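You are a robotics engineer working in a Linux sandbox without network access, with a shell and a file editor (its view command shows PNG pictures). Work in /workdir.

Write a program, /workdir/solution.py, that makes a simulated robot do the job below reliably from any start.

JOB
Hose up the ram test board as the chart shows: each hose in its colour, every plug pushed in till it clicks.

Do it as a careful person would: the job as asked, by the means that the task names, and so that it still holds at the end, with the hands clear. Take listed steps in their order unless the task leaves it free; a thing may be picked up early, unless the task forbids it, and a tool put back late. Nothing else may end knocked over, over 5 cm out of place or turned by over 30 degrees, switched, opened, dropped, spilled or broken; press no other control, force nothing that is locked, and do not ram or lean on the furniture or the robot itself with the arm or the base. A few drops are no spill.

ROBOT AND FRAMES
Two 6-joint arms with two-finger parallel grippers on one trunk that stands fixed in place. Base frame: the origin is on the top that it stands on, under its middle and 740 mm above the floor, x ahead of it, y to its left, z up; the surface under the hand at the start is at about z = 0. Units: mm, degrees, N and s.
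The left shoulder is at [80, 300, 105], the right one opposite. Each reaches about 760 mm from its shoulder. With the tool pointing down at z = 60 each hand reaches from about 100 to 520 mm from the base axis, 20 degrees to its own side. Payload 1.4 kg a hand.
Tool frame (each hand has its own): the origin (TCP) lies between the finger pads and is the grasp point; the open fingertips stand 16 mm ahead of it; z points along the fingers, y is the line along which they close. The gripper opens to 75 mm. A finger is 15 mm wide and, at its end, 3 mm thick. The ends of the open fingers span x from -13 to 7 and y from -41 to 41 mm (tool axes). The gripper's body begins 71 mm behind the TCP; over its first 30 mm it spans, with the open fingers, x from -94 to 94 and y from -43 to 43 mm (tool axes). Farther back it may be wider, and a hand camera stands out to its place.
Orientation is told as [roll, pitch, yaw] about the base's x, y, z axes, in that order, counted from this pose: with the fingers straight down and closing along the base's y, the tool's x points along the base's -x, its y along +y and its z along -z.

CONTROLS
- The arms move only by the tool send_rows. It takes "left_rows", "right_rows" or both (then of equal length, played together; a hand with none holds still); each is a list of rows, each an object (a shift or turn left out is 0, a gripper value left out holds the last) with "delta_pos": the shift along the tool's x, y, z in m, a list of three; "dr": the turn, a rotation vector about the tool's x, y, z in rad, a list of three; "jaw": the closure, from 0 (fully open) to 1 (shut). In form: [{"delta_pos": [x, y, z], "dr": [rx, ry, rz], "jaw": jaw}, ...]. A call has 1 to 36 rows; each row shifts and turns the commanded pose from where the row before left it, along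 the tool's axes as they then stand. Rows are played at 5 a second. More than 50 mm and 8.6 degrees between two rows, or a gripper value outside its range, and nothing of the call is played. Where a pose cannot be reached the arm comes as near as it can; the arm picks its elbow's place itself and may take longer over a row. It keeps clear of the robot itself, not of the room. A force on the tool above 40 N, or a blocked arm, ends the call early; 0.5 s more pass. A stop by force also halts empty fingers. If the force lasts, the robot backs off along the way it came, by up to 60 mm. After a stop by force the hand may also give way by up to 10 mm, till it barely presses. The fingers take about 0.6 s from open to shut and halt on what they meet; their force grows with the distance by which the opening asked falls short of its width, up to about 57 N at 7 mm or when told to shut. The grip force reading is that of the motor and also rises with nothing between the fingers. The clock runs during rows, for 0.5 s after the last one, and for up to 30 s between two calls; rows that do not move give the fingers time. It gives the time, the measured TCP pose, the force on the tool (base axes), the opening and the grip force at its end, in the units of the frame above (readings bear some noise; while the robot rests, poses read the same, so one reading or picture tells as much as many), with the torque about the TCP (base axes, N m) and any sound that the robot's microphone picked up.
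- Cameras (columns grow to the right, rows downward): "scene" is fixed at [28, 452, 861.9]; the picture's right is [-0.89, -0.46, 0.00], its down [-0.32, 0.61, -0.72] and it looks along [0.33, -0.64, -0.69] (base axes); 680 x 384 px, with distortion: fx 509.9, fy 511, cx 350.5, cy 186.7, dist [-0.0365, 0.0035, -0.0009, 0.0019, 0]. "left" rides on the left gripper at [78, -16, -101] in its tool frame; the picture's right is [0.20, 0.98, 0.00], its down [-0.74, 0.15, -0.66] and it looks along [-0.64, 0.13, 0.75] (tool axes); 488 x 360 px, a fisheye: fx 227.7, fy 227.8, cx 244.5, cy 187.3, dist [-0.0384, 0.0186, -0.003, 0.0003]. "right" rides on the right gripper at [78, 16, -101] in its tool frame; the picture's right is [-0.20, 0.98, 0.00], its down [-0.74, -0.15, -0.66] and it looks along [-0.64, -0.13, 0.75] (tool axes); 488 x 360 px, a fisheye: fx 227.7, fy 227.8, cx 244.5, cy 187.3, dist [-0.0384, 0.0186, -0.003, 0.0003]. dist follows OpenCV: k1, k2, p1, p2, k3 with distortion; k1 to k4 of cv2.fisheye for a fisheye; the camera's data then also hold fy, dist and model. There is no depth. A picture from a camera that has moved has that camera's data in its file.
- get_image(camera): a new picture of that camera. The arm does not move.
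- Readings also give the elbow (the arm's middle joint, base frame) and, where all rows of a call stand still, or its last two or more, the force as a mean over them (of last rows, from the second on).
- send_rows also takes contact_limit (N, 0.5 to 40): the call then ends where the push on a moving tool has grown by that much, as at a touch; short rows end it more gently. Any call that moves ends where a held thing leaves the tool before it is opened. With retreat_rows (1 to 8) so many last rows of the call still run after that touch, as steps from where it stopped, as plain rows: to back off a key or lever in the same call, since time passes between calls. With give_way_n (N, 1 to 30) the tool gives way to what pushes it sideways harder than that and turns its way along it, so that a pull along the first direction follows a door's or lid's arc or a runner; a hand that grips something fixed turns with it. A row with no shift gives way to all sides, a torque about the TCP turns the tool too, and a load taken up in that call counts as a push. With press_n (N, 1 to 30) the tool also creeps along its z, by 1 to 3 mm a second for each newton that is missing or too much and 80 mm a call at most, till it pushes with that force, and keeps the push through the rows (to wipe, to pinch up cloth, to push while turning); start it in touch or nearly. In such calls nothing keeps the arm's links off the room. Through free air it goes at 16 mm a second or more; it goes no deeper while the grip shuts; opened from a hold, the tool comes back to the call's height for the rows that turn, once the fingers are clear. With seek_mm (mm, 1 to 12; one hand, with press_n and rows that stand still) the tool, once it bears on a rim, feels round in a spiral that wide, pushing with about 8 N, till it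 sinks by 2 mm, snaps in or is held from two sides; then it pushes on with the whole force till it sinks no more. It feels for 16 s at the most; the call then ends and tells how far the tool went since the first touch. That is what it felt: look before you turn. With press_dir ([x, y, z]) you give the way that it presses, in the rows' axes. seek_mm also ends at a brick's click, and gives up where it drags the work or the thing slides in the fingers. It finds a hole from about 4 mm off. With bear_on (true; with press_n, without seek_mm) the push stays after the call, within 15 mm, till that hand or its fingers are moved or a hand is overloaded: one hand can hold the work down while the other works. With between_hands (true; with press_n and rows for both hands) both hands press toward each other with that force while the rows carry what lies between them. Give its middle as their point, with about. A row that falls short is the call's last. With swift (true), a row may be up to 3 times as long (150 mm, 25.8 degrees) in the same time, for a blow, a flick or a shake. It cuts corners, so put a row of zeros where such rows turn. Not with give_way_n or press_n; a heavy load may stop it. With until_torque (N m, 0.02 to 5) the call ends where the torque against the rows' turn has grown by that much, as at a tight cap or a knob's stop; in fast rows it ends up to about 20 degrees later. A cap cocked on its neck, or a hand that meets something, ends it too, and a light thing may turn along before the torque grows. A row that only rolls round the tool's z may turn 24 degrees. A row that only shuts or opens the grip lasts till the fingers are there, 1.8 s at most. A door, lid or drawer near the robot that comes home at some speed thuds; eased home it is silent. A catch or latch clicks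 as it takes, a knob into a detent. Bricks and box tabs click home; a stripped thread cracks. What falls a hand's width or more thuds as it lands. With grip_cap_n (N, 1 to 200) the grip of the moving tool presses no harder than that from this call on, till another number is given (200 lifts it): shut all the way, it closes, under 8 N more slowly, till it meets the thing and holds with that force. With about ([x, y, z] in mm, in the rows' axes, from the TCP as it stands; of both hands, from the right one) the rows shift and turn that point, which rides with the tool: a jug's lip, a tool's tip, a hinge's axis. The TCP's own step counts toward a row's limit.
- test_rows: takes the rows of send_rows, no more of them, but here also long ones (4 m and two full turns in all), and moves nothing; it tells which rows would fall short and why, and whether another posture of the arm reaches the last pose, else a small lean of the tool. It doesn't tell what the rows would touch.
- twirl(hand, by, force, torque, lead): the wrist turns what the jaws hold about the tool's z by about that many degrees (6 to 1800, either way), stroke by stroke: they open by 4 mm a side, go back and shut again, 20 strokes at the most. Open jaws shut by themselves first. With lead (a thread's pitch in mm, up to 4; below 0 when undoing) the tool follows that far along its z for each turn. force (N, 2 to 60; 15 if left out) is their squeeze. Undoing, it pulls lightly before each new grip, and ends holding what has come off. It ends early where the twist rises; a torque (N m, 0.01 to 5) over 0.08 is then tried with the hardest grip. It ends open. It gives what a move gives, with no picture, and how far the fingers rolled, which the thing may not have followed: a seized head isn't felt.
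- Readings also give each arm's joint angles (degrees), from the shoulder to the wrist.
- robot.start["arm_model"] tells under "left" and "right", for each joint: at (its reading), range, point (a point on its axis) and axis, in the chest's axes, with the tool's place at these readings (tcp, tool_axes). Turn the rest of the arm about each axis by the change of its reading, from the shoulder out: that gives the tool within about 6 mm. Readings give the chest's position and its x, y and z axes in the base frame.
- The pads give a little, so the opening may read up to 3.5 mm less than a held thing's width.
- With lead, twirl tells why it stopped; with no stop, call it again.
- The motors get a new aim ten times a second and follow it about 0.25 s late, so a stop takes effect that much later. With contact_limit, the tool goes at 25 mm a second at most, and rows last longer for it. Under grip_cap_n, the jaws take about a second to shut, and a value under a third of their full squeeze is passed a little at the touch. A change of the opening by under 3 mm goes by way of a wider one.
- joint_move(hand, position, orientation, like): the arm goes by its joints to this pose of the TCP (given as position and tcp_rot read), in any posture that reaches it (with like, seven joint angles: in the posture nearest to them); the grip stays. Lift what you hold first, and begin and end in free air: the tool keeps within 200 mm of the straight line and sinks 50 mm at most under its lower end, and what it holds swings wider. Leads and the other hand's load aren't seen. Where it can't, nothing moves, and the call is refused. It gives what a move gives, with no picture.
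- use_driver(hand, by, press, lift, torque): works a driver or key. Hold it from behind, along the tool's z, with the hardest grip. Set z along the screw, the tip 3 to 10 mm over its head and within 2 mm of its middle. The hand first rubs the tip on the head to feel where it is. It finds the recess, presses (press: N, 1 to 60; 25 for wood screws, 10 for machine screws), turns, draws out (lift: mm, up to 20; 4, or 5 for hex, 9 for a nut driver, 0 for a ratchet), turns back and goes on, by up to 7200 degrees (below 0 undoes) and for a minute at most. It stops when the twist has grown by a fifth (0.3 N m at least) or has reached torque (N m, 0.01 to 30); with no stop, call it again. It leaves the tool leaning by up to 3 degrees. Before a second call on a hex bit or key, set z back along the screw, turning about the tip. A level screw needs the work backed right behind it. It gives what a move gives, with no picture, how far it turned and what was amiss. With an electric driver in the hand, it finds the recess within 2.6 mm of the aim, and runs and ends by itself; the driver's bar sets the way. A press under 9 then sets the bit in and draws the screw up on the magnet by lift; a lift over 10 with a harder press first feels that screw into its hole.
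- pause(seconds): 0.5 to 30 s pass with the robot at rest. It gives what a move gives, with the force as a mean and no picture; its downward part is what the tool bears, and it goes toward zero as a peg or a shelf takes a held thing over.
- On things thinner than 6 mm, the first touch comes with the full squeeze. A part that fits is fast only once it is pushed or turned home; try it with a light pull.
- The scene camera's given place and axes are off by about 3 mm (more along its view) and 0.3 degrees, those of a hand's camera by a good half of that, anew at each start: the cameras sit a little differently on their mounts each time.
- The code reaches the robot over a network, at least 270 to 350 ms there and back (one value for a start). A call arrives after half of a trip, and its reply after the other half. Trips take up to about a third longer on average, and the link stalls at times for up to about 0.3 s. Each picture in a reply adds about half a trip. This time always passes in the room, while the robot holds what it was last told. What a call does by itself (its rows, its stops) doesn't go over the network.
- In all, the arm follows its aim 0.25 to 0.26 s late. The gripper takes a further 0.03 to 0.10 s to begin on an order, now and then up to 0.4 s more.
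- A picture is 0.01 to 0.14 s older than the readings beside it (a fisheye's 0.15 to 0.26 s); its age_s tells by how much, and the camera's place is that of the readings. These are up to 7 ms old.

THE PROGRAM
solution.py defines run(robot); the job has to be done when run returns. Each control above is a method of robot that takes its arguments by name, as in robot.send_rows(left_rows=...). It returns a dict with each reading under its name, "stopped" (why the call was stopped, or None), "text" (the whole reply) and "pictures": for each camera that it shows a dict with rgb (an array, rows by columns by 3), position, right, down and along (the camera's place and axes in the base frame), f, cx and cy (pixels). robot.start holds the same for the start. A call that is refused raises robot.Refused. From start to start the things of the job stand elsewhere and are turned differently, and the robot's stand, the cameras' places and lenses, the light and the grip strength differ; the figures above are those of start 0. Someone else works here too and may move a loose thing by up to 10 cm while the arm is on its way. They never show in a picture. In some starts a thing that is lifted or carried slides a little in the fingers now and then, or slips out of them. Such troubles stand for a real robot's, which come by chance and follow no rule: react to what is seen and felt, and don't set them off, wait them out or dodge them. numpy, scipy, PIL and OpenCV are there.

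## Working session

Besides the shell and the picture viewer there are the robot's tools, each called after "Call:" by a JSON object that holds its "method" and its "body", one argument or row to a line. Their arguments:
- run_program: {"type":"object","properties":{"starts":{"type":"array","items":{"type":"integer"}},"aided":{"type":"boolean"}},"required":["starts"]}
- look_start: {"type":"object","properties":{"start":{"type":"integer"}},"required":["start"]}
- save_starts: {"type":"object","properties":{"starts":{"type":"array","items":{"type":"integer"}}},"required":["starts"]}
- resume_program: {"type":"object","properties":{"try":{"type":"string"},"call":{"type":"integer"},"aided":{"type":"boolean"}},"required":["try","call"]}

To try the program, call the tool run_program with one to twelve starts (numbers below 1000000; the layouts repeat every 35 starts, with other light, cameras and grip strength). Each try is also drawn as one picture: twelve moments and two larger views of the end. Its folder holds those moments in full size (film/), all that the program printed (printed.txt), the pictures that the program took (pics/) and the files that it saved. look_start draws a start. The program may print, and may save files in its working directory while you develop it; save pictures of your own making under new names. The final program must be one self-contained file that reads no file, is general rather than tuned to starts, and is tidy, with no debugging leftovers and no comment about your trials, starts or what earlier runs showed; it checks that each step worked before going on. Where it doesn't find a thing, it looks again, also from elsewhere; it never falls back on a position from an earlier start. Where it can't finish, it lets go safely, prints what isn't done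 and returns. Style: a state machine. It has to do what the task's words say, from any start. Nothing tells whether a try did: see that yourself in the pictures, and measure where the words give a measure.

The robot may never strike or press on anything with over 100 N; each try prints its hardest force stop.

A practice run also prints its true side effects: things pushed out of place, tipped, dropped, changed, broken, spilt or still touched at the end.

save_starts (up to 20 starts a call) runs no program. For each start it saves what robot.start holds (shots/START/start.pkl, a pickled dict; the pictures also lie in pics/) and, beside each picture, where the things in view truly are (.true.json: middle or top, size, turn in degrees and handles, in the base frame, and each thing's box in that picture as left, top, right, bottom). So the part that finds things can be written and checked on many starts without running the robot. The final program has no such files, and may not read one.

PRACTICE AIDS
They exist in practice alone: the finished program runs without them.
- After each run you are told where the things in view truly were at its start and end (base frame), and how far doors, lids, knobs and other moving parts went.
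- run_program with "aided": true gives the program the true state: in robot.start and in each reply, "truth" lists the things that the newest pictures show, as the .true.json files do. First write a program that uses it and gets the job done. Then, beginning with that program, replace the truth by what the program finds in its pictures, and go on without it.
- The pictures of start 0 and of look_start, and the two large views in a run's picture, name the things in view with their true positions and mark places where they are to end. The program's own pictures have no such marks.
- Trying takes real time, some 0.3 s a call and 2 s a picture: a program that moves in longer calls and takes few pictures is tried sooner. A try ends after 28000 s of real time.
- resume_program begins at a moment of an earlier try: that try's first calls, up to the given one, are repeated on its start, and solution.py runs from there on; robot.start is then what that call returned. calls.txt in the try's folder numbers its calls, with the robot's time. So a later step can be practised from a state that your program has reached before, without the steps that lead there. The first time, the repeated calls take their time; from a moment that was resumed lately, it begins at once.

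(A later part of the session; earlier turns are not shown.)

```bash
cd /workdir; cat lib/20_survey.py lib/30_room.py
```

```text
# ---------------------------------------------------------------- the board, and the arms' true poses

PORT_HEIGHT = 43.0
PORTS = {'NOSE1': (55, 107), 'TAIL1': (55, 27), 'TAIL2': (55, -27), 'NOSE2': (55, -107), 'OUT': (-55, 145),
         'P': (-55, 55), 'A1': (-55, 13), 'B1': (-55, -29), 'A2': (-55, -71), 'B2': (-55, -113)}
PORT_POINTS = np.array([[x, y, PORT_HEIGHT] for x, y in PORTS.values()])


def ring_kernel(inner, outer, step):
    n = int(14 / step)
    r = np.hypot(*np.mgrid[-n:n + 1, -n:n + 1]) * step
    k = np.clip((r - inner) / step + 0.5, 0, 1) * np.clip((outer - r) / step + 0.5, 0, 1)
    return (k / k.sum()).astype(np.float32)


def find_rings(picture, T, grid):
    """Centres of the brass rings of free ports on a level grid, as seen from the camera pose T."""
    step = norm(grid[0, 1] - grid[0, 0])
    im = picture.sample(grid, T=T)
    yellow = ((im[..., 0] + im[..., 1]) / 2 - im[..., 2]) / (cv2.blur(im.mean(2), (int(25 / step),) * 2) + 25)

    def mean(image, inner, outer):
        return cv2.filter2D(image, -1, ring_kernel(inner, outer, step))

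    ring, hole = mean(yellow, 4.2, 7.8), mean(yellow, -1, 3)
    score = ring - 0.25 * hole - 0.75 * mean(yellow, 10, 13)
    clutter = np.sqrt(np.maximum(mean(yellow ** 2, 10.5, 13) - mean(yellow, 10.5, 13) ** 2, 0))
    peaks = (score == cv2.dilate(score, np.ones((11, 11)))) & (score - clutter > 0.04) & (ring - hole > 0.01)
    i, j = np.array(np.nonzero(peaks[1:-1, 1:-1])) + 1
    centres = grid[i, j]
    for before, after, axis in ((score[i - 1, j], score[i + 1, j], grid[1, 0] - grid[0, 0]),
                                (score[i, j - 1], score[i, j + 1], grid[0, 1] - grid[0, 0])):
        centres = centres + np.outer((before - after) / np.minimum(before - 2 * score[i, j] + after, -1e-9) / 2, axis)
    return centres


def match_rings(rings, ports, reach):
    """For each port the ring that it is in the best near-rigid fit (or -1), and the fit's score."""
    seen, model = rings[:, 0] + 1j * rings[:, 1], ports[:, 0] + 1j * ports[:, 1]
    pairs = np.argwhere(np.abs(seen[:, None] - model) < reach)
    best, match = 0.0, np.full(len(ports), -1)
    for n, (i, j) in enumerate(pairs):
        for k, l in pairs[:n]:
            scale = (seen[i] - seen[k]) / (model[j] - model[l]) if j != l else 0
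            if abs(scale - 1) < 0.2:
                d = np.abs(((model - model[j]) * scale + seen[i])[:, None] - seen)
                score = np.exp(-(d.min(1) / 7) ** 2).sum() - 0.3 * abs(seen[i] - model[j]) / reach
                if score > best:
                    best, match = score, np.where(d.min(1) < 9, d.argmin(1), -1)
    return match, best


class Survey:
    """Kalman estimate of the board's place and of each arm's joint offsets, sag and camera mount."""

    BOARD, SAG = slice(0, 3), slice(3, 7)
    JOINTS = {'left': slice(7, 13), 'right': slice(19, 25)}
    MOUNT = {'left': slice(13, 19), 'right': slice(25, 31)}
    WOBBLE = np.array([0.2] * 3 + [0.7] * 3)

    def __init__(self, mounts):
        self.mounts = mounts
        self.x = np.r_[300, -120, 0, 0.1, 0.15, 0.3, 0.8, np.zeros(24)]
        self.x[self.JOINTS['left']] = self.x[self.JOINTS['right']] = [0, -0.5, -0.5, 0, 0, 0]
        self.P = np.diag(np.r_[200, 200, 2, 0.03, 0.05, 0.15, 0.3, np.tile([1.5] * 6 + [0.2] * 3 + [1.5] * 3, 2)] ** 2)

    def board(self, x=None):
        bx, by, yaw = (self.x if x is None else x)[self.BOARD]
        return pose(about(2, yaw), [bx, by, 0])

    def port(self, name):
        return apply(self.board(), [*PORTS[name], PORT_HEIGHT])

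    def error(self, hand, q, x=None):
        """By how much the true joint angles exceed their readings q."""
        x = self.x if x is None else x
        return x[self.JOINTS[hand]] + (x[self.SAG] * gravity_torques(hand, q)) @ np.eye(6)[1:5]

    def mount(self, hand, x=None):
        return nudged(self.mounts[hand], (self.x if x is None else x)[self.MOUNT[hand]])

    def camera(self, hand, q, x=None):
        return forward(hand, q + self.error(hand, q, x)) @ self.mount(hand, x)

    def learn(self, hand, q, picture, free, reach):
        """Finds the free ports in a hand's picture, learns from them and sets the picture's true pose."""
        picture.T = self.camera(hand, q)
        ports = apply(self.board(), PORT_POINTS[free])
        grid = apply(self.board(), level_grid(UP * PORT_HEIGHT, 70 + reach, 160 + reach, 1.0))
        rings = find_rings(picture, picture.T, grid)
        match, score = match_rings(rings, ports, reach)
        if score < (5.2 if reach > 100 else 3.5 if reach > 20 else 1.5):
            return 0
        x = np.r_[self.x, np.zeros(6)]
        P = np.diag(np.r_[np.zeros(len(self.x)), self.WOBBLE ** 2])
        P[:-6, :-6] = self.P
        prior, T = x.copy(), picture.T
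        if reach > 100:
            x[:2] += (rings[match] - ports)[match >= 0, :2].mean(0)
        for final in (False, False, True):
            points, pixels = PORT_POINTS[free][match >= 0], picture.project(rings[match[match >= 0]], T).ravel()

            def predict(v):
                return picture.project(apply(self.board(v), points), nudged(self.camera(hand, q, v), v[-6:])).ravel()

            y, H = jacobian(predict, x, 0.01)
            noise = np.eye(len(y)) * (0.35 if final else 0.8) ** 2
            gain = P @ H.T @ np.linalg.inv(H @ P @ H.T + noise)
            x = prior + gain @ (pixels - y - H @ (prior - x))
            T = nudged(self.camera(hand, q, x), x[-6:])
            if not final:
                grid = apply(self.board(x), level_grid(UP * PORT_HEIGHT, 75, 165, 1.0))
                rings = find_rings(picture, T, grid)
                if len(rings) < 2:
                    return 0
                d = norm(apply(self.board(x), PORT_POINTS[free])[:, None] - rings)
                match = np.where(d.min(1) < 2.5, d.argmin(1), -1)
                if (match >= 0).sum() < 2:
                    return 0
        if np.sqrt(np.mean((predict(x) - pixels) ** 2)) > 1.0 or np.abs(x[-6:] / self.WOBBLE).max() > 4:
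            return 0
        self.x, self.P, picture.T = x[:-6], (P - gain @ H @ P)[:-6, :-6], T
        self.wobble = x[-6:]
        return len(points)



# ---------------------------------------------------------------- shapes: hands, arms, hoses and what is in the way

HOSE_LENGTH, PLUG_LENGTH, PIN_LENGTH = 290.0, 42.0, 10.0
OPENING = 75.0

# Balls as x, y, z, radius and the room that they want; a finger's y counts from its pad.
FINGER = np.array([[x, r - 0.5, z, r, room] for z, r, room, xs in (
    (14, 2, 2, (2, -8)), (4, 4.5, 3, (1, -9, -18)), (-12, 8.5, 5, (-3, -17, -30)), (-32, 13.5, 7, (-8, -28, -46)),
    (-48, 14, 9, (-10, -35, -58, -80))) for x in xs])
PALM = np.array([[x, y, -70, 19, 10] for x in (-14, -45, -77) for y in (-31, 0, 31)]
                + [[-44, 0, z, 30, 12] for z in (-105, -140)]
                + [[25, 5, -120, 11, 10], [55, 10, -115, 11, 10], [85, 16, -110, 18, 10]], float)
LINK_RADII = np.array([38, 35, 35, 40, 36, 36, 36, 40, 55, 42, 42, 42, 50, 50], float)
FINGERS, HAND, NEAR_LINKS = 2 * len(FINGER), 2 * len(FINGER) + len(PALM), 4

# Boxes in the board's frame, as two corners: its plate and blocks, then the wall and the neighbours.
BLOCKS = np.array([[[-97, -180, -50], [97, 180, 10]], [[29, -178, 0], [71, 178, 44]],
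                   [[-81, -134, 0], [-39, 76, 44]], [[-39, -110, 0], [-12, 10, 38]], [[-88, 124, 0], [-35, 164, 44]]], float)
AROUND = np.array([[[325, -2000, 0], [900, 2000, 900]], [[-130, 540, 0], [900, 2000, 70]],
                   [[110, 480, 0], [900, 2000, 300]], [[-50, -2000, 0], [900, -500, 900]]], float)
CHART, CHART_SLOPE = np.array([[120, -218, -50], [400, 218, 270]], float), 0.45
TRUNK = np.array([[0, 0, 20, 60], [0, 0, 55, 58], [0, 0, 90, 52]] + [[-0.3 * s, 0, 120 + s, 36] for s in range(0, 500, 35)])


def arm_balls(hand, q, opening):
    """Centres, radii and wanted room of the balls that stand for an arm, and its tool's pose."""
    joints, axes, T = chain(hand, q)
    shoulder, elbow, bend, wrist = np.moveaxis(joints, -2, 0)
    motor, base = -SIDE[hand] * axes[..., 3, :], foot(hand) + 0 * wrist
    crook = 45 * np.cross(unit(bend - elbow), axes[..., 0, :])
    links = [wrist, wrist + 35 * motor, wrist + 62 * motor, bend]
    links += [bend + t * (elbow - bend) + t * crook for t in (0.2, 0.4, 0.6, 0.8)]
    links += [elbow + t * (shoulder - elbow) for t in (0, 0.25, 0.5, 0.75)] + [base, base - 54 * UP]
    finger = FINGER + [0, opening / 2, 0, 0, 0]
    parts = np.concatenate([finger, finger * [1, -1, 1, 1, 1], PALM * [1, SIDE[hand], 1, 1, 1]])
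    return (np.concatenate([apply(T, parts[:, :3]), np.stack(links, -2)], -2), np.r_[parts[:, 3], LINK_RADII],
            np.r_[parts[:, 4], np.full(len(links), 15.0)], T)


def box_distance(points, box):
    d = np.abs(points - box.mean(0)) - (box[1] - box[0]) / 2
    return norm(np.maximum(d, 0)) + np.minimum(np.maximum(np.maximum(d[..., 0], d[..., 1]), d[..., 2]), 0)


def ball_distance(points, centres, radii):
    """From each point to the nearest of the balls."""
    a, b = points.astype(np.float32), centres.astype(np.float32)
    squares = dot(a, a)[..., None] + dot(b, b)[..., None, :] - 2 * a @ np.swapaxes(b, -1, -2)
    return (np.sqrt(np.maximum(squares, 0)) - np.asarray(radii, np.float32)).min(-1)


def along(plug, s):
    """The point on a plug's axis s behind its tip. A plug's pose has its origin at the tip and z toward the hose."""
    return plug[..., :3, 3] + s * plug[..., :3, 2]


def hanging(plug):
    """The tip of the far plug of a hose that dangles from this one, and points along that hose."""
    axis = plug[..., :3, 2]
    rise, rises = np.degrees(np.arcsin(np.clip(axis[..., 2], -1, 1))), [-90, -45, 0, 30, 60, 90]
    out = np.interp(rise, rises, [0, 58, 102, 118, 123, 118])[..., None] * toward(heading(axis))
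    tip = along(plug, 21) + out - np.interp(rise, rises, [353, 338, 300, 266, 231, 198])[..., None] * UP
    knots = np.stack([along(plug, PLUG_LENGTH), along(plug, 130), tip + 220 * UP, tip], -2)
    t = np.linspace(0.15, 1, 14)[:, None]
    return tip, np.hstack([(1 - t) ** 3, 3 * t * (1 - t) ** 2, 3 * t * t * (1 - t), t ** 3]) @ knots


def arch(a, b):
    """Points along a hose that stands between the ports at a and b."""
    t = np.linspace(0, np.pi, 25)[:, None]
    height = 2 * HOSE_LENGTH / np.pi - norm(b - a) / 2 - 4
    return (a + b) / 2 + np.cos(t) * (a - b) / 2 + UP * (PLUG_LENGTH - PIN_LENGTH + height * np.sin(t))


class Room:
    """The things that stand still: table, board, chart, the robot's trunk and the hoses that are in."""

    def __init__(self, survey):
        self.survey, self.chart = survey, CHART * [1, 3, 1]
        self.links, self.free = [], np.ones(len(PORTS), bool)

    def board_found(self):
        self.chart = CHART

    def occupy(self, port, taken=True):
        self.free[list(PORTS).index(port)] = not taken

    def to_chart(self, points):
        p = apply(inv(self.survey.board()), points)
        return 0.91 * box_distance(p - CHART_SLOPE * p[..., 2:] * [1, 0, 0], self.chart)

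    def hard(self, points):
        """Distance from the nearest hard thing."""
        p, d = apply(inv(self.survey.board()), points), self.to_chart(points)
        for box in (*BLOCKS, *AROUND):
            d = np.minimum(d, box_distance(p, box))
        d = np.minimum(np.minimum(d, points[..., 2]), ball_distance(points, TRUNK[:, :3], TRUNK[:, 3]))
        if not self.free.all():
            plugs = PORT_POINTS[~self.free][:, None] + np.outer([7, 17, 27], UP)
            d = np.minimum(d, ball_distance(p, plugs.reshape(-1, 3), 7.5))
        return d

    def arches(self):
        return np.reshape([arch(*map(self.survey.port, link)) for link in self.links], (-1, 3))

    def soft(self, points):
        """Distance from the nearest hose that is in."""
        return ball_distance(points, self.arches(), 4.0) if self.links else np.full(points.shape[:-1], 999.0)
```

```bash
cd /workdir; cat lib/35_plugs.py lib/40_rig.py lib/70_job.py
```

```text
# ---------------------------------------------------------------- seeing plugs

WOOD = np.array([165.0, 130.0, 90.0])
SLEEVE_MIDDLE = 31.0


def wood_colour(rgb):
    """The middle colour of the bench top in a picture, if it shows enough of it."""
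    pixels = rgb[::3, ::3].reshape(-1, 3).astype(float)
    r, g, b = pixels.T
    wood = pixels[(g > 60) & (r > 1.03 * g) & (r < 1.55 * g) & (b < 0.85 * g) & (b > 0.45 * g)]
    return np.median(wood, 0) if len(wood) > 0.08 * len(pixels) else None


def shares(rgb):
    """For each hose colour, and for bare metal, how much each pixel of a balanced picture belongs to it."""
    r, g, b = rgb.astype(np.float32).transpose(2, 0, 1)
    top = np.maximum(np.maximum(r, g), b) + 1
    around = cv2.morphologyEx(cv2.blur(top, (3, 3)), cv2.MORPH_CLOSE, cv2.getStructuringElement(cv2.MORPH_ELLIPSE, (35, 35)))
    warmth = (r - b) / (r + b + 20)
    orange = np.clip(((r - g) / (r + g + 20) - 0.15) / 0.14, 0, 1)
    blue = np.clip((0.02 - warmth) / 0.24, 0, 1)
    black = np.clip((np.log(np.minimum(around, 170) / top) - 0.14) / 0.45, 0, 1) * np.clip(1 + (warmth + 0.05) / 0.1, 0, 1) * (1 - orange)
    metal = np.clip((0.26 - np.abs(warmth)) / 0.13, 0, 1) * np.clip((top - 65) / 35, 0, 1)
    return {'orange': orange, 'blue': blue, 'black': black, 'metal': metal}


def patch(lengths, widths, radius=0.0):
    """Points on a plug: behind its tip, to its side, and toward the eye, as far as they lie on a round of that radius."""
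    return np.array([[s, u, np.sqrt(max(radius ** 2 - u ** 2, 0))] for s in lengths for u in widths])


# Pairs of patches, in the hose's colour and beside it: both sides of the sleeve, both of the hose, and the sleeve's end.
PATCHES = [patch(lengths, side * np.array(widths))
           for lengths, pair in (((26, 29, 32, 35), ((2.5, 4.2, 5.5), (7.5, 9.0))), ((45, 50, 55, 60, 65), ((0.5, 2.0), (4.0, 5.6))))
           for side in (1, -1) for widths in pair]
PATCHES += [patch((23.1, 24.8), (-4, -1.3, 1.3, 4), 6.5), patch((20.9, 19.2), (-4, -1.3, 1.3, 4), 7.0)]
PATCH_POINTS = np.concatenate(PATCHES) - [SLEEVE_MIDDLE, 0, 0]
PATCH_MEANS = np.repeat(np.diag([1 / len(p) for p in PATCHES]), [len(p) for p in PATCHES], 0)
METAL_POINTS = np.concatenate([patch((3, 7), (0,), 2.2), patch((13, 16, 19), (-2.5, 2.5), 7.0)]) - [SLEEVE_MIDDLE, 0, 0]


def features(picture, colour, centres, axes):
    """For plugs with their sleeves at these centres: the contrast of each pair of patches, and the metal's showing."""
    side = unit(np.cross(axes, picture.T[:3, 3] - centres))
    frames = np.stack([axes, side, np.cross(side, axes)], 1)
    own = picture.sample(centres[:, None] + PATCH_POINTS @ frames, picture.shares[colour]) @ PATCH_MEANS
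    metal = picture.sample(centres[:, None] + METAL_POINTS @ frames, picture.shares['metal']).mean(1)
    return np.column_stack([own[:, ::2] - own[:, 1::2], np.minimum(metal / 0.5, 1)])


def likeness(pictures, colour, centres, axes):
    """Near 1 for a plug that shows well in all the pictures, and below a half where there is none."""
    parts = np.concatenate([[features(p, colour, centres[i:i + 4000], axes[i:i + 4000]) for p in pictures]
                            for i in range(0, len(centres), 4000)], 1)
    parts = (parts + np.sqrt(parts * parts + 0.04)) / 2
    return np.exp(np.log(parts) @ [0.2, 0.2, 0.13, 0.13, 0.22, 0.12]).mean(0)


def refine(pictures, colour, centre, axis, freedom):
    """The best pose near this one, by a shrinking random search; freedom scales the steps along x, y and z."""
    mean, root = np.r_[centre, axis], np.diag(np.r_[3.0 * freedom, 0.15 * freedom])
    for _ in range(10):
        tries = mean + RANDOM.normal(size=(300, 6)) @ root.T
        tries[:, 3:] = unit(tries[:, 3:])
        best = tries[np.argsort(-likeness(pictures, colour, tries[:, :3], tries[:, 3:]))[:40]]
        mean = best.mean(0)
        root = np.linalg.cholesky(np.cov(best.T) + 0.15 * root @ root.T + 1e-9 * np.eye(6))
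    return mean[:3], unit(mean[3:])


def plug_pose(centre, axis):
    side = unit(np.cross([1.0, 0.3, 0.1], axis))
    return pose(np.column_stack([np.cross(side, axis), side, axis]), centre - SLEEVE_MIDDLE * axis)


def find_plugs(pictures, colour, points, axes, freedom, count):
    """Plugs with their sleeve near one of the points and their hose leaving along one of the axes, best first."""
    def filled(offsets):
        return np.mean([np.concatenate([p.sample(part[:, None] + offsets @ p.T[:3, :3].T, p.shares[colour]).mean(1)
                                        for part in np.array_split(points, len(points) // 30000 + 1)])
                        for p in pictures], 0) if len(points) else np.zeros(0)

    points = points[filled(np.zeros((1, 3))) > 0.45]
    ring = toward(np.arange(0, 360, 45))
    blob = filled(4 * ring) - 0.6 * filled(14 * ring)
    points = points[np.argsort(-blob)[:min(600, (blob > 0.3).sum())]]
    if not len(points):
        return []
    scores = likeness(pictures, colour, np.repeat(points, len(axes), 0), np.tile(axes, (len(points), 1)))
    scores, found = scores.reshape(len(points), -1), []
    while len(found) < count and scores.max() > 0.2:
        i, j = np.unravel_index(scores.argmax(), scores.shape)
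        centre, axis = refine(pictures, colour, points[i], axes[j], np.asarray(freedom, float))
        found.append((likeness(pictures, colour, centre[None], axis[None])[0], plug_pose(centre, axis)))
        scores[norm(points - points[i]) < 12] = 0
    return sorted(found, key=lambda item: -item[0])


def hidden(picture, points, room):
    """Whether each point lies outside the picture, or behind an arm or the chart."""
    eye, off = picture.T[:3, 3], picture.project(points) - picture.centre
    outside = (norm(off) > 0.485 * picture.rgb.shape[1]) | (off[..., 1] < 3 - picture.centre[1])
    centres, radii = (np.concatenate(parts) for parts in zip(*picture.arms))
    far = norm(centres - eye) > radii + 25
    rays = points[..., None, :] + np.linspace(0, 0.95, 60)[:, None] * (eye - points)[..., None, :]
    return outside | (np.minimum(ball_distance(rays, centres[far], radii[far]), room.to_chart(rays) + 12) < 2).any(-1)


# ---------------------------------------------------------------- moving the arms

SHAKE = np.outer([1, -1, 0.7, -0.7, 0.45, -0.45, 0.2, 0], [0.7, 0.8, 0.8, 1.0, 1.0, 1.2])
REST = np.array([-35.0, -30.0, 125.0, 45.0, 90.0, 0.0])
LEVERS = np.array([1, 1, 0.8, 0.6, 0.5, 0.4])


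class Setback(Exception):
    """A step could not be planned, or did not do what it should."""


def spread(low, high, n):
    return RANDOM.uniform(low, high, (n, *np.shape(low)))


def effort(hand, a, b):
    """How many rows at full speed it takes from the joint angles a to b, if these are near each other."""
    distance, angle = gap(forward(hand, a), forward(hand, b))
    return np.maximum(np.maximum(distance / 42, angle / 7.5), np.abs(b - a).max(-1) / 11)


def timed(knots, pace=1.0, ramp=2):
    """Each hand's joint angles, row by row, along its knots; the speed rises and falls smoothly over ramp rows."""
    knots = {hand: np.concatenate([np.linspace(a, b, 8, endpoint=False) for a, b in zip(k, k[1:])] + [k[-1:]])
             for hand, k in knots.items()}
    ends = np.cumsum(np.r_[0, np.max([effort(hand, k[:-1], k[1:]) for hand, k in knots.items()], 0) + 1e-6])
    count = int(np.ceil(max(ends[-1] + ramp, min(ends[-1] / pace + ramp, 36), 2 * ramp)))
    t = np.arange(count) + 0.5
    s = np.cumsum(np.sin(np.pi / 2 * np.minimum(np.minimum(t, count - t) / ramp, 1)) ** 2)
    return {hand: np.array([np.interp(s / s[-1], ends / ends[-1], joint) for joint in k.T]).T for hand, k in knots.items()}


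class Arm:
    """One arm, addressed in true joint angles and poses: the survey's errors are taken off each command."""

    def __init__(self, rig, hand):
        self.rig, self.hand = rig, hand
        self.aim = self.joints()
        self.doubt = 25.0
        self.grip = None
        self.resting = False
        self.barred = np.full((1, 6), 999.0)

    def reading(self, name):
        return self.rig.state[f'{self.hand}_{name}']

    def joints(self):
        return np.delete(self.reading('joint angles'), 2)

    def true(self, q):
        return q + self.rig.survey.error(self.hand, q)

    def goal(self):
        """The true joint angles that the arm is told to hold."""
        return self.true(self.aim)

    def tool(self):
        return forward(self.hand, self.true(self.joints()))

    def rows(self, path):
        """The rows that lead through these true joint angles, and the commanded angles after each."""
        aims = path - self.rig.survey.error(self.hand, path - self.rig.survey.error(self.hand, path))
        poses = forward(self.hand, np.vstack([self.aim, aims]))
        return [{'delta_pos': (D[:3, 3] / 1000).tolist(), 'dr': np.radians(rotvec(D[:3, :3])).tolist()}
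                for D in inv(poses[:-1]) @ poses[1:]], aims

    def move(self, *poses, pace=1.0, ramp=2, shake=0.0, **options):
        """A straight move through the poses; a dying shake at its end works the joints through their friction."""
        poses = [forward(self.hand, self.goal()), *poses]
        knots = inverse(self.hand, np.array([poses[0]] + [between(a, b, t) for a, b in zip(poses, poses[1:])
                                                          for t in (1 / 3, 2 / 3, 1)]))
        if slack(knots[1:]).min() < min(-1, slack(knots[0]) - 1):
            raise Setback('a pose is out of reach')
        path = timed({self.hand: knots}, pace, ramp)[self.hand]
        return self.rig.play({self.hand: np.vstack([path, path[-1] + shake * SHAKE]) if shake else path}, **options)

    def jaws(self, opening, rows=3):
        self.rig.play({self.hand: np.tile(self.goal(), (rows, 1))}, opening=opening)
        return self.reading('opening')


class Rig:
    """The robot's two arms and their cameras, with the means to plan their moves."""

    def __init__(self, robot):
        self.robot, self.state = robot, robot.start
        self.arms = {hand: Arm(self, hand) for hand in SIDE}
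        self.survey = Survey({hand: inv(forward(hand, arm.joints())) @ Picture(robot.start['pictures'][hand]).T
                              for hand, arm in self.arms.items()})
        self.room = Room(self.survey)
        self.woods = {hand: [] for hand in SIDE}
        self.dangling = None
        self.anchor = None

    def play(self, paths, opening=None, **options):
        """Plays paths of true joint angles together; tells whether they ran to their end."""
        plans = {hand: self.arms[hand].rows(path) for hand, path in paths.items()}
        if opening is not None:
            for rows, _ in plans.values():
                rows[0]['jaw'] = float(1 - opening / OPENING)
        for i in range(0, min(map(len, paths.values())), 36):
            self.state = self.robot.send_rows(**{f'{hand}_rows': rows[i:i + 36] for hand, (rows, _) in plans.items()},
                                              **options)
            barred = [hand for hand in paths if any(key.startswith(f'{hand} hand out of reach') for key in self.state)]
            stopped = self.state['stopped'] or barred
            for hand, (_, aims) in plans.items():
                arm = self.arms[hand]
                arm.aim, arm.resting = arm.joints() if stopped else aims[i:i + 36][-1], False
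                if hand in barred:
                    arm.barred = np.vstack([arm.barred, arm.goal()])
            if stopped:
                return False
        return True

    def pause(self, seconds):
        self.state = self.robot.pause(seconds=seconds)

    def look(self, hand, reach=12):
        """A new picture from a hand, with the best estimate of its true pose."""
        picture = Picture(self.robot.get_image(camera=hand)['pictures'][hand])
        picture.hand, picture.q = hand, inverse(hand, picture.T @ inv(self.survey.mounts[hand]))
        picture.ports = self.survey.learn(hand, picture.q, picture, self.room.free, reach)
        self.woods[hand] += [wood for wood in [wood_colour(picture.rgb)] if wood is not None]
        picture.shares = shares(picture.rgb * (WOOD / np.median(self.woods[hand] or [WOOD], 0)))
        picture.arms = [arm_balls(h, arm.true(arm.joints()), arm.reading('opening'))[:2] for h, arm in self.arms.items()]
        return picture

    def crowding(self, joints, extra=0.0, opening=None, with_hose=True):
        """How tight these stacks of joint angles are, by hand: 0 is roomy, and at 1 something touches."""
        worst, shapes, ends = 0.0, {}, []
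        for hand, arm in self.arms.items():
            width = opening if hand in joints and opening and arm.grip is None else arm.reading('opening')
            shapes[hand] = arm_balls(hand, joints.get(hand, arm.goal()), width)
            if arm.grip is not None:
                ends.append(shapes[hand][3] @ arm.grip)
        for hand, q in joints.items():
            (centres, radii, room, _), (others, other_radii, _, _) = shapes[hand], shapes[OTHER[hand]]
            room = room + extra + self.arms[hand].doubt
            moving, size = centres[..., :-2, :], radii[:-2]
            own = ball_distance(centres[..., :HAND, :], centres[..., HAND + NEAR_LINKS + 1:, :], radii[HAND + NEAR_LINKS + 1:])
            tight = [1 - (self.room.hard(moving) - size) / room[:-2],
                     1 - (ball_distance(moving, others, other_radii) - size - 8) / (room[:-2] + 10),
                     (55 - own + radii[:HAND]) / 23, (8 + extra - self.room.soft(moving) + size) / (24 + extra)]
            tight.append(0.9 - norm((q[..., None, :] - self.arms[hand].barred) * LEVERS) / 25)
            worst = reduce(np.maximum, [t.max(-1) for t in tight] + [(10 - slack(q)) / 8], worst)
        if self.anchor:
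            ends.append(pose(np.eye(3), self.survey.port(self.anchor) - PIN_LENGTH * UP))
        if len(ends) == 2:
            worst = np.maximum(worst, (norm(along(ends[0], 77) - along(ends[1], 77)) - 200) / 60)
        elif self.dangling and with_hose:
            hose = hanging(ends[0])[1]
            (mine, my_radii, _, _), (others, other_radii, _, _) = shapes[self.dangling], shapes[OTHER[self.dangling]]
            d = reduce(np.minimum, [self.room.hard(hose), self.room.soft(hose), ball_distance(hose, others, other_radii),
                                    ball_distance(hose, mine[..., FINGERS:, :], my_radii[FINGERS:]) + 20])
            worst = reduce(np.maximum, [worst, 1 - (d.min(-1) + 10) / 50, (ends[0][..., 2, 2] - 0.9) / 0.12])
        return worst

    def choose(self, poses, cost, limit=0.7, **options):
        """The index of the cheapest candidate with room. Poses go by hand, candidate and the steps of a candidate."""
        joints = {hand: inverse(hand, T.reshape(len(cost), -1, 4, 4)) for hand, T in poses.items()}
        order = np.flatnonzero(np.min([slack(q).min(1) for q in joints.values()], 0) > 10 - 8 * limit)
        order, best, lowest = order[np.argsort(cost[order])], None, np.inf
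        for i in range(0, len(order), 60):
            part = order[i:i + 60]
            if cost[part[0]] >= lowest:
                break
            tight = self.crowding({hand: q[part] for hand, q in joints.items()}, **options).max(1)
            total = np.where(tight < limit, cost[part] + 10 * tight ** 2, np.inf)
            if total.min() < lowest:
                best, lowest = part[total.argmin()], total.min()
        return best, lowest

    def route(self, goals):
        """Waypoints from the present joint angles to the goals: the best way through a lazily checked random roadmap."""
        hands = list(goals)
        ends = np.array([[self.arms[h].goal() for h in hands], [goals[h] for h in hands]])

        def tight(nodes, extra=15.0):
            return self.crowding({h: nodes[:, i] for i, h in enumerate(hands)}, extra)

        def line(i, j):
            return np.linspace(nodes[i], nodes[j], int(lengths[i, j] / 2) + 3)

        escapes = [[inverse(h, shifted(T, rise * UP - back * T[:3, 2])) for h, T in zip(hands, map(forward, hands, end))]
                   for end in ends for rise, back in ((50, 0), (110, 0), (0, 70), (70, 70), (150, 70))]
        noise = RANDOM.normal([0, -8, -5, 0, 0, 0], [15, 15, 20, 25, 20, 20], (500, len(hands), 6))
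        nodes = np.concatenate([escapes, ends[0] + spread(-0.1, 1.1, 500)[:, None, None] * (ends[1] - ends[0])
                                + noise * spread(0.2, 1.3, 500)[:, None, None]])
        nodes = np.concatenate([ends, nodes[np.argsort(np.maximum(tight(nodes), 0.4), kind='stable')[:45]]])
        lengths = norm(((nodes[:, None] - nodes) * LEVERS).reshape(len(nodes), len(nodes), -1))
        costs, checked = lengths + 25, set()
        while True:
            before = dijkstra(costs, indices=1, return_predecessors=True)[1]
            way = [0]
            while way[-1] != 1:
                way.append(before[way[-1]])
            fresh = [edge for edge in zip(way, way[1:]) if edge not in checked]
            if not fresh:
                break
            for i, j in fresh:
                costs[i, j] = costs[j, i] = costs[i, j] + 500 * (tight(line(i, j)) ** 6).sum()
                checked |= {(i, j), (j, i)}
        if max(tight(line(i, j), 0).max() for i, j in zip(way, way[1:])) > max(1, tight(ends, 0).max() + 0.2):
            raise Setback('there is no free way for the arm')
        return [dict(zip(hands, nodes[i])) for i in way]

    def travel(self, goals, shake=0.0, opening=None):
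        """Takes the arms to true joint angles, round whatever is in the way, and gently if they hold a hose."""
        way = self.route(goals)
        loaded = any(self.arms[hand].grip is not None for hand in goals)
        legs = [timed({hand: np.array([a[hand], b[hand]]) for hand in goals}, *((0.7, 9) if loaded else (1.0, 2)))
                for a, b in zip(way, way[1:])]
        if shake:
            legs.append({hand: q + shake * SHAKE for hand, q in goals.items()})
        while legs:
            paths = legs.pop(0)
            while legs and sum(len(p[hand]) for hand in list(goals)[:1] for p in (paths, legs[0])) <= 36:
                paths = {hand: np.vstack([paths[hand], more]) for hand, more in legs.pop(0).items()}
            if not self.play(paths, opening):
                raise Setback('the arm met something on its way')

    def rest(self, hand):
        """Folds an arm out of the other one's way."""
        if not self.arms[hand].resting:
            joints = REST + spread(-1, 1, 3000).reshape(-1, 6) * [50, 35, 35, 35, 0, 0]
            best, _ = self.choose({hand: forward(hand, joints)}, norm(joints - REST) / 25, limit=1.0, extra=15.0)
            if best is None:
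                raise Setback('there is no place to rest')
            self.travel({hand: joints[best]})
            self.arms[hand].resting = True

    def viewpoints(self, hand, targets, near, far, count=4000):
        """Random tool poses within reach that show one of the targets, and their cameras' poses."""
        R = facing(spread(-150, 150, count), spread(-30, 75, count), spread(-40, 40, count))
        sight = (R @ unit(spread([-0.45, -0.35, 1], [-0.1, 0.35, 1], count))[..., None])[..., 0]
        eyes = RANDOM.choice(np.atleast_2d(targets), count) - sight * spread(near, far, count)[:, None]
        tools = pose(R, eyes - R @ self.survey.mount(hand)[:3, 3])
        tools = tools[slack(inverse(hand, tools)) > 8]
        return tools, tools @ self.survey.mount(hand)

    def shows(self, hand, cameras, points):
        """Which of the points lie in each camera's picture, clear of its hand."""
        d = unit(apply(inv(cameras), points))
        in_tool = d @ self.survey.mount(hand)[:3, :3].T
        return (d[..., 2] > 0.56) & (d[..., 1] > -0.95 * d[..., 2]) & (-in_tool[..., 0] < 0.6 * in_tool[..., 2])

    def detour(self, hand, tools):
        """A cost for the way from here to each of these poses."""
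        return norm((inverse(hand, tools) - self.arms[hand].goal()) * LEVERS) / 100

    def view(self, hand, tools, cost, reach=12, shake=0.0):
        """A picture from the best of these tool poses."""
        best, _ = self.choose({hand: tools}, cost + self.detour(hand, tools), limit=0.5, extra=8.0)
        if best is None:
            raise Setback('there is no place to look from')
        self.travel({hand: inverse(hand, tools[best])}, shake)
        return self.look(hand, reach)


# ---------------------------------------------------------------- the job

def sharpness(cameras, points):
    """For level things at these points, how many pixels of each camera go to a millimetre at the least."""
    d = cameras[..., None, :3, 3] - points
    return 228 * d[..., 2] / dot(d, d)


class Job:
    def __init__(self, robot):
        self.rig = Rig(robot)
        self.arms, self.survey, self.room = self.rig.arms, self.rig.survey, self.rig.room

    def find_board(self):
        rig = self.rig
        for hand in SIDE:
            rig.rest(hand)
        for hand, y in [('left', -30), ('right', -200), ('left', -120), ('right', -60), ('right', -290), ('left', 90)] * 2:
            rig.rest(OTHER[hand])
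            area = level_grid([320, y, PORT_HEIGHT], 140, 140, 35).reshape(-1, 3)
            tools, cameras = rig.viewpoints(hand, [320, y, PORT_HEIGHT], 260, 400)
            cover = rig.shows(hand, cameras, area) & (sharpness(cameras, area) > 0.4)
            if rig.view(hand, tools, -20 * cover.mean(1), reach=300).ports:
                self.room.board_found()
                return hand
        raise Setback('the board is not in sight')

    def calibrate(self, hand):
        rig, seen, counted = self.rig, [], 0
        rig.rest(OTHER[hand])
        while counted < 8 and len(seen) < 14:
            ports = apply(self.survey.board(), PORT_POINTS)
            tools, cameras = rig.viewpoints(hand, ports, 170, 330)
            shown = (rig.shows(hand, cameras, ports) & (sharpness(cameras, ports) > 0.5)).sum(1)
            novelty = np.min([norm(inverse(hand, tools) - q) for q in seen] + [np.full(len(tools), 100)], 0)
            picture = rig.view(hand, tools, -np.minimum(shown, 8) - novelty / 15, 60 if counted < 2 else 16, shake=0.7)
            seen.append(picture.q)
            counted += picture.ports > 0
            self.arms[hand].doubt = [25, 15, 8, 4, 0][min(counted, 4)]
        if counted < 4:
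            raise Setback(f'the {hand} camera does not find the ports')

    def scan(self, hand):
        """Pictures that cover the table on one hand's side of the board."""
        rig, pictures = self.rig, []
        rig.rest(OTHER[hand])
        x, y = self.survey.board()[:2, 3]
        area = level_grid([(x + 230) / 2, y - 285 * SIDE[hand], 7], (x + 370) / 2, 140, 28).reshape(-1, 3)
        area = area[norm((area - foot(hand))[:, :2]) > 70]
        wanted = np.where(area[:, 0] < 30, 0.4, 1.0)
        for _ in range(6):
            tools, cameras = rig.viewpoints(hand, area[wanted > 0.1], 220, 380)
            cover = rig.shows(hand, cameras, area) & (sharpness(cameras, area) > 0.52)
            pictures.append(rig.view(hand, tools, -(cover @ wanted) / 4))
            wanted[rig.shows(hand, pictures[-1].T, area) & (sharpness(pictures[-1].T, area) > 0.5)] *= 0.08
            if wanted.mean() < 0.12:
                break
        return pictures
```

```bash
cd /workdir; cat exp/00_dev.py exp/e3.py exp/e4.py dev.py q.py mock.py mont.py mk.sh; ls runs; ls runs/011*; ls runs/010_start4 runs/010_start4/pics | head -50
```

```text
import os, time, pickle, re, traceback
np.set_printoptions(precision=1, suppress=True, linewidth=200)
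START = int(re.findall(r'start(\d+)', os.getcwd())[-1]) if 'start' in os.getcwd() else 0
LOGF = open('log.txt', 'a'); SPY = None; PICS = {}; T0 = time.time()
def log(*a):
    print(f'[{SPY.n} {SPY.t:.0f}]' if SPY else '', *a, file=LOGF, flush=True)
class Spy:
    def __init__(s, robot):
        global SPY; SPY = s
        s.robot = robot; s.start = robot.start; s.Refused = robot.Refused; s.truth = robot.start.get('truth') or []; s.n = 0; s.t = 0; s.keys = set(robot.start)
    def __getattr__(s, name):
        def call(**kw):
            s.n += 1; r = getattr(s.robot, name)(**kw); s.t = r.get('t') or s.t
            if r.get('truth'): s.truth = r['truth']
            new = {k: r[k] for k in r if k not in s.keys and 'joints allow' not in k and k != 'taken' and 'mean force' not in k and 'stop' not in k}
            if new or r.get('stopped'): log('   call', name, (r.get('stopped') or '')[:90], str(new)[:300])
            s.last = r
            return r
        return call
def plugs(colour=''):
    return sorted([t for t in SPY.truth if t['name'].endswith('hose plug') and t['name'].startswith(colour)], key=lambda t: t['centre'][0])
def brief(ps): return [([int(v) for v in t['centre']], int(t['yaw']), t['tilt']) for t in ps]
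_look = Rig.look; TAG = ['']
def look(self, hand, reach=12):
    p = _look(self, hand, reach)
    PICS[SPY.n] = dict({k: v for k, v in p.__dict__.items() if k not in ('rgb', 'shares')}, tag=TAG[0], x=self.survey.x.copy(), truth=SPY.truth, mounts=self.survey.mounts)
    p.n = SPY.n; pickle.dump(PICS, open('pics.pkl', 'wb'))
    a = self.arms[hand]
    if TAG[0] in ('cal', 'find') or p.ports: log('look', hand, TAG[0], p.ports, self.survey.x[:3], self.survey.wobble if p.ports else '', 'lag', a.joints() - a.aim)
    return p
Rig.look = look
def explain(rig, joints):
    out = []
    for hand, q in joints.items():
        c, r, room, T = arm_balls(hand, q, rig.arms[hand].reading('opening')); o = OTHER[hand]
        oc, orad, _, _ = arm_balls(o, joints.get(o, rig.arms[o].goal()), rig.arms[o].reading('opening'))
        for name, d in (('hard', rig.room.hard(c[:-2]) - r[:-2]), ('arm', ball_distance(c[:-2], oc, orad) - r[:-2]), ('soft', rig.room.soft(c[:-2]) - r[:-2]), ('own', ball_distance(c[:HAND], c[HAND + NEAR_LINKS + 1:], r[HAND + NEAR_LINKS + 1:]) - r[:HAND])):
            if d.min() < 15: out.append(f'{name} {d.min():.0f}@{d.argmin()}')
        out.append(f'{hand} {q.round()} tcp {T[:3, 3].round()} slack {slack(q):.0f};')
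    return ' '.join(out) + f' crowd {rig.crowding(joints):.2f}'
_route = Rig.route
def route(self, goals):
    try: return _route(self, goals)
    except Setback:
        log('NO ROUTE from', explain(self, {h: self.arms[h].goal() for h in goals}), '\n   to', explain(self, goals))
        import sys; L = sys.exc_info()[2].tb_next.tb_frame.f_locals
        for i, j in zip(L['way'], L['way'][1:]):
            ln = L['line'](i, j); t = L['tight'](ln, 0); log('   edge', i, j, int(L['costs'][i, j]), int(L['lengths'][i, j]), explain(self, dict(zip(L['hands'], ln[t.argmax()]))))
        raise
Rig.route = route

def run(robot):
    robot = Spy(robot); job = Job(robot); rig = job.rig
    try:
        TAG[0] = 'find'; first = job.find_board()
        TAG[0] = 'cal'; job.calibrate(first); job.calibrate(OTHER[first])
        for hand in (OTHER[first], first):
            TAG[0] = 'scan'; seen = {}
            for p in job.scan(hand):
                for t in PICS[p.n]['truth']:
                    if t['name'].endswith('hose plug') and (t['centre'][1] - job.survey.x[1]) * SIDE[hand] < 0: seen[tuple(np.round(t['centre'], -1))] = t
            log('scanned', hand, len(seen))
            for t in sorted(seen.values(), key=lambda t: t['centre'][0] + 200 * (t['centre'][0] < 60))[:2]:
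                TAG[0] = 'close'; c = np.array(t['centre']); dirs = []
                for k in range(2):
                    tools, cams = rig.viewpoints(hand, c, 140, 200); d = unit(cams[:, :3, 3] - c)
                    cost = 10 * np.maximum(0.7 - d[:, 2], 0) + sum(20 * np.maximum(d @ e - 0.7, 0) for e in dirs)
                    try: p = rig.view(hand, tools, cost, shake=0.7)
                    except Setback as e: log(e); break
                    dirs.append(unit(p.T[:3, 3] - c))
            rig.rest(hand)
    except Exception:
        log(traceback.format_exc())
    log('done', time.time() - T0, time.process_time())

def run(robot):
    rig = Rig(robot); L, R = rig.arms['left'], rig.arms['right']; out = []
    rig.survey.x[3:] = 0; rig.survey.x[:2] = 385, 30; rig.room.board_found(); L.doubt = R.doubt = 5
    def probe(arm, tools, tag, n):
        qs = inverse(arm.hand, tools); qs = qs[slack(qs) > 5][:n]
        for q in qs:
            mid = (arm.goal() + q) / 2
            path = np.vstack([np.linspace(arm.goal(), mid, 9)[1:], np.linspace(mid, q, 29)[1:]])
            rows, _ = arm.rows(path)
            try: r = robot.test_rows(**{arm.hand + '_rows': rows})
            except robot.Refused as e: log('refused', str(e)[:100]); continue
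            out.append(dict(tag=tag, hand=arm.hand, path=path, other=rig.arms[OTHER[arm.hand]].joints(), text=r['text'], op=arm.reading('opening')))
        pickle.dump(out, open('probe.pkl', 'wb'))
    def rnd(lo, hi, n=6000): return pose(facing(spread(-180, 180, n), spread(-40, 80, n), spread(-40, 40, n)), spread(lo, hi, n))
    rig.rest('right'); rig.travel({'left': inverse('left', pose(facing(-30, 40), [270, 200, 200]))})
    probe(L, rnd([-60, -60, 20], [120, 120, 300]), 'trunk', 130)
    probe(L, rnd([-50, 200, 10], [200, 420, 120]), 'base', 130)
    probe(L, rnd([-350, 300, 20], [0, 650, 300]), 'back', 60)
    rig.travel({'left': inverse('left', pose(facing(-30, 50), [260, 260, 200]))})
    rig.travel({'right': inverse('right', pose(facing(65, 58), [380, 30, 150]))}); R.jaws(15); L.jaws(15)
    n = 6000; probe(L, pose(facing(spread(-90, 10, n), spread(40, 70, n), spread(-20, 20, n)), spread([230, -90, 90], [400, 60, 300], n)), 'arm', 150)
    for o in out[:3]: log(o['text'][:600])
import json,glob,os,pickle,sys
for f in sorted(glob.glob('/workdir/lib/*.py')): exec(compile(open(f).read(),f,'exec'))
np.set_printoptions(precision=2,suppress=True,linewidth=200)
def load(path):
    d=json.load(open(path[:-4]+'.json')); d['rgb']=cv2.imread(path)[...,::-1].copy(); return Picture(d)
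def rundir(run,start=None): return glob.glob(f'/workdir/runs/{run:03d}_start{"*" if start is None else start}')[0]
def pic(run,start,n):
    return load([f for f in glob.glob(rundir(run,start)+'/pics/*.png') if int(os.path.basename(f).split('_')[0])==n][0])
def save(im,name='a',s=1):
    im=np.clip(im,0,255).astype(np.uint8)
    if s!=1: im=cv2.resize(im,None,fx=s,fy=s,interpolation=cv2.INTER_CUBIC)
    cv2.imwrite(f'/workdir/view/{name}.png',im[...,::-1] if im.ndim==3 else im)
BOARDS={**{k:(230,-120) for k in(7,34)},28:(228,-166),29:(242,-22),8:(284,-169),26:(284,-169),0:(385,-270),30:(385,-270),6:(385,-215),33:(385,-215),18:(340,-226),**{k:(383,-70) for k in(4,21,24,32)},31:(380,-120),**{k:(338,-122) for k in(16,17,25)},1:(336,-166)}
def board_of(s): return BOARDS.get(s%35,(385,30))
def shots(run,start,tag=None):
    d=rundir(run,start); out=[]; woods={h:[] for h in SIDE}
    fs=sorted(glob.glob(d+'/pics/*.png'),key=lambda f:int(os.path.basename(f).split('_')[0]))[3:]
    for (n,a),f in zip(pickle.load(open(d+'/pics.pkl','rb')).items(),[f for f in fs if 'scene' not in f]):
        p=Picture.__new__(Picture); p.__dict__.update(a); p.n=n; p.rgb=cv2.imread(f)[...,::-1].copy(); out.append(p)
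        w=wood_colour(p.rgb); woods[p.hand]+=[w] if w is not None else []; p.gain=WOOD/np.median(woods[p.hand] or [WOOD],0)
    out=[p for p in out if not tag or p.tag.startswith(tag)]
    for p in out: p.shares=shares(p.rgb*p.gain)
    return out

def draw(im,p,plug,col=(0,255,0),k=1,off=(0,0)):
    a=plug[:3,2]; side=unit(np.cross(a,p.T[:3,3]-plug[:3,3]))
    prof=[(0,2.2),(10,2.2),(10,7.2),(22,7.2),(22,6.5),(38,6.5),(42,3),(65,3)]; pts=[along(plug,s)+u*side for s,u in prof]+[along(plug,s)-u*side for s,u in prof[::-1]]
    cv2.polylines(im,[(((p.project(np.array(pts))-off+.5)*k-.5)*16).astype(np.int32)],True,col,1,cv2.LINE_AA,4)
def crop(p,plug,half=30,k=4,more=()):
    c=p.project(along(plug,30)).round().astype(int); im=cv2.getRectSubPix(p.rgb,(2*half+1,2*half+1),tuple(map(float,c))); im=cv2.resize(im,None,fx=k,fy=k,interpolation=cv2.INTER_CUBIC)
    draw(im,p,plug,k=k,off=c-half)
    for m in more: draw(im,p,m,(255,0,255),k=k,off=c-half)
    return im
def sheet(ims,cols,name='a'):
    ims=list(ims)+[ims[0]*0]*(-len(ims)%cols); save(np.vstack([np.hstack(ims[i:i+cols]) for i in range(0,len(ims),cols)]),name)
def label(im,t): cv2.putText(im,t,(3,14),0,.45,(255,255,0),1,cv2.LINE_AA); return im

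def room_of(p):
    S=Survey(p.mounts); S.x=p.x; R=Room(S); R.board_found(); return R
def to_truth(p,s):
    S=Survey(p.mounts); S.x=p.x; return pose(np.eye(3),[*board_of(s),0])@inv(S.board())
from dev import *
import time; B=[]
for s in (4,7,28):
    P=shots(10,s,'scan'); T=np.array([t['centre'] for p in P for t in p.truth if t['name'].endswith('hose plug')]); N=[t['name'] for p in P for t in p.truth if t['name'].endswith('hose plug')]
    x,y=P[-1].x[:2]; res={}; t0=time.time()
    for col in('black','blue','orange'):
        good={};bad=[]
        for p in P:
            pts=level_grid([(x+230)/2,y-285*SIDE[p.hand],7.5],(x+370)/2,170,2.5).reshape(-1,3); d=p.T[:3,3]-pts; pts=pts[228*d[:,2]/dot(d,d)>0.35]
            for sc,pl in find_plugs([p],col,pts,toward(np.arange(0,360,15)),[1,1,0],5):
                if hidden(p,np.array([along(pl,k) for k in (10,30,55)]),room_of(p)).any(): continue
                e=norm((T-apply(to_truth(p,s),along(pl,21)))[:,:2])+np.array([0 if n.startswith(col) else 99 for n in N])
                if e.min()<16: good.setdefault(tuple((T[e.argmin()][:2]).astype(int).tolist()),[]).append(round(float(sc),2))
                elif sc>.3: bad.append(round(float(sc),2)); B.append((sc,label(crop(p,pl,24,3),f'{s} {col} {sc:.2f}')))
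        print(s,col,good,'BAD',sorted(bad)[::-1][:5])
    print(time.time()-t0)

sheet([b for _,b in sorted(B,key=lambda b:-b[0])[:24]],12)
"""Kinematic mock: no pictures, the survey learns the true board at once."""
import sys,os,pickle,json,glob,runpy,numpy as np
st=int(sys.argv[1]); os.makedirs(f'/tmp/mock_start{st}',exist_ok=True); os.chdir(f'/tmp/mock_start{st}')
if os.path.exists('log.txt'): os.remove('log.txt')
G={}; exec(compile(open("/workdir/solution.py").read(),"/workdir/solution.py","exec"),G); globals().update({k:v for k,v in G.items() if not k.startswith('__')})
BOARDS={**{k:(230,-120) for k in(7,34)},28:(228,-166),29:(242,-22),8:(284,-169),26:(284,-169),0:(385,-270),30:(385,-270),6:(385,-215),33:(385,-215),18:(340,-226),**{k:(383,-70) for k in(4,21,24,32)},31:(380,-120),**{k:(338,-122) for k in(16,17,25)},1:(336,-166)}
B=BOARDS.get(st%35,(385,30))
class Mock:
    class Refused(Exception): pass
    def __init__(s):
        s.start=pickle.load(open(f'/workdir/shots/{st%35}/start.pkl','rb')); s.t=0
        s.start['truth']=list({(t['name'],tuple(t['centre'])):t for f in glob.glob(f'/workdir/shots/{st%35}/pics/*.true.json') for t in json.load(open(f))['things']}.values())
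        s.T={h:forward(h,np.delete(s.start[h+'_joint angles'],2)) for h in SIDE}; s.o={h:75 for h in SIDE}
        s.M={h:inv(s.T[h])@Picture(s.start['pictures'][h]).T for h in SIDE}
    def rep(s):
        r=dict(s.start,t=round(s.t,1),stopped=None,text='',pictures={})
        for h in SIDE: r[h+'_joint angles']=np.insert(inverse(h,s.T[h]),2,0).tolist(); r[h+'_opening']=s.o[h]; r[h+'_position']=s.T[h][:3,3].tolist()
        return r
    def send_rows(s,**kw):
        for h in SIDE:
            rows=kw.get(h+'_rows',[]); assert len(rows)<=36
            for r in rows:
                d=np.array(r.get('delta_pos',[0,0,0]))*1000; a=np.degrees(r.get('dr',[0,0,0])); assert norm(d)<50 and norm(a)<8.6,(d,a)
                s.T[h]=nudged(s.T[h],np.r_[a,d])
                if slack(inverse(h,s.T[h]))<-2: log('LIMIT',h,inverse(h,s.T[h]))
                if 'jaw' in r: assert 0<=r['jaw']<=1; s.o[h]=max(75*(1-r['jaw']),14.9)
            n=len(rows) or locals().get('n',0)
        s.t+=.8+.2*n; r=s.rep()
        if 'seek_mm' in kw: r['heard']='snap'
        return r
    def pause(s,seconds): s.t+=seconds; return s.rep()
    def get_image(s,camera):
        p=dict(s.start['pictures'][camera]); s.t+=.4
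        if camera in SIDE:
            T=s.T[camera]@s.M[camera]; p.update(position=T[:3,3],right=T[:3,0],down=T[:3,1],along=T[:3,2],rgb=p['rgb']*0+100)
        return dict(stopped=None,pictures={camera:p},truth=s.start['truth'])
def learn(self,hand,q,picture,free,reach):
    picture.T=self.camera(hand,q); uv=picture.project(PORT_POINTS[free]+[*B,0]); n=int(((uv[:,1]>5)&(uv[:,1]<150)&(abs(uv[:,0]-244)<190)).sum())
    if n<(7 if reach>100 else 3): return 0
    self.x[:2]=B; return n
Survey.wobble=0; Survey.learn=learn
if os.path.exists('/workdir/mock_extra.py'): exec(open('/workdir/mock_extra.py').read())
m=Mock(); run(m); print('mock ok',st,round(m.t))
import sys,glob
from PIL import Image, ImageDraw
def mont(files,out='/workdir/view/a.png',cols=3,scale=1.0,crop=None):
    ims=[Image.open(f).convert('RGB') for f in files]
    if crop: ims=[i.crop(crop) for i in ims]
    ims=[i.resize((int(i.width*scale),int(i.height*scale)),Image.LANCZOS) for i in ims]
    w=max(i.width for i in ims);h=max(i.height for i in ims)
    if any('scene' not in f for f in files) and not crop:
        w=int(488*scale); ims=[i if i.width<=w else i.resize((w,int(i.height*w/i.width)),Image.LANCZOS) for i in ims]; h=max(i.height for i in ims)
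    W=Image.new('RGB',(w*cols,h*((len(ims)+cols-1)//cols)))
    for k,(i,f) in enumerate(zip(ims,files)):
        ImageDraw.Draw(i).text((3,3),f.split('/')[-1],fill=(255,255,0)); W.paste(i,((k%cols)*w,(k//cols)*h))
    W.save(out)
if __name__=='__main__':
    sel=[]
    for spec in sys.argv[1].split('+'):
        run,start,nums=spec.split(':')
        fs=sorted(glob.glob(f'/workdir/runs/{int(run):03d}_start{start}/pics/*.png'),key=lambda f:int(f.split('/')[-1].split('_')[0]))
        for a in nums.split(','):
            lo,hi=(a.split('-')+[a])[:2]
            sel+=[f for f in fs if int(lo)<=int(f.split('/')[-1].split('_')[0])<=int(hi)]
    mont(sel,'/workdir/view/a.png',int(sys.argv[2]) if len(sys.argv)>2 else 3,float(sys.argv[3]) if len(sys.argv)>3 else 1,tuple(map(int,sys.argv[4].split(','))) if len(sys.argv)>4 else None)
#!/bin/bash
cd /workdir; cat lib/*.py exp/00_dev.py exp/$1.py > solution.py; python3 -c "import ast;ast.parse(open('solution.py').read())"
003_start3
004_start3
005_start11
005_start13
005_start14
005_start3
006_start0
006_start25
006_start3
006_start31
007_start108
007_start143
007_start178
007_start3
007_start38
007_start73
008_start143
008_start3
008_start73
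009_start3
009_start46
010_start0
010_start1
010_start28
010_start3
010_start4
010_start6
010_start7
010_start9
011_start3
calls.txt
film
film.png
log.txt
pics
printed.txt
probe.pkl
solution.py
runs/010_start4:
calls.txt
film
film.png
log.txt
pics
pics.pkl
printed.txt
solution.py

runs/010_start4/pics:
000_left.json
000_left.png
000_right.json
000_right.png
000_scene.json
000_scene.png
006_right.json
006_right.png
011_left.json
011_left.png
015_right.json
015_right.png
020_left.json
020_left.png
025_right.json
025_right.png
030_left.json
030_left.png
034_right.json
034_right.png
039_left.json
039_left.png
041_left.json
041_left.png
045_left.json
045_left.png
050_left.json
050_left.png
053_left.json
053_left.png
058_left.json
058_left.png
061_left.json
061_left.png
063_left.json
063_left.png
066_left.json
066_left.png
070_right.json
```

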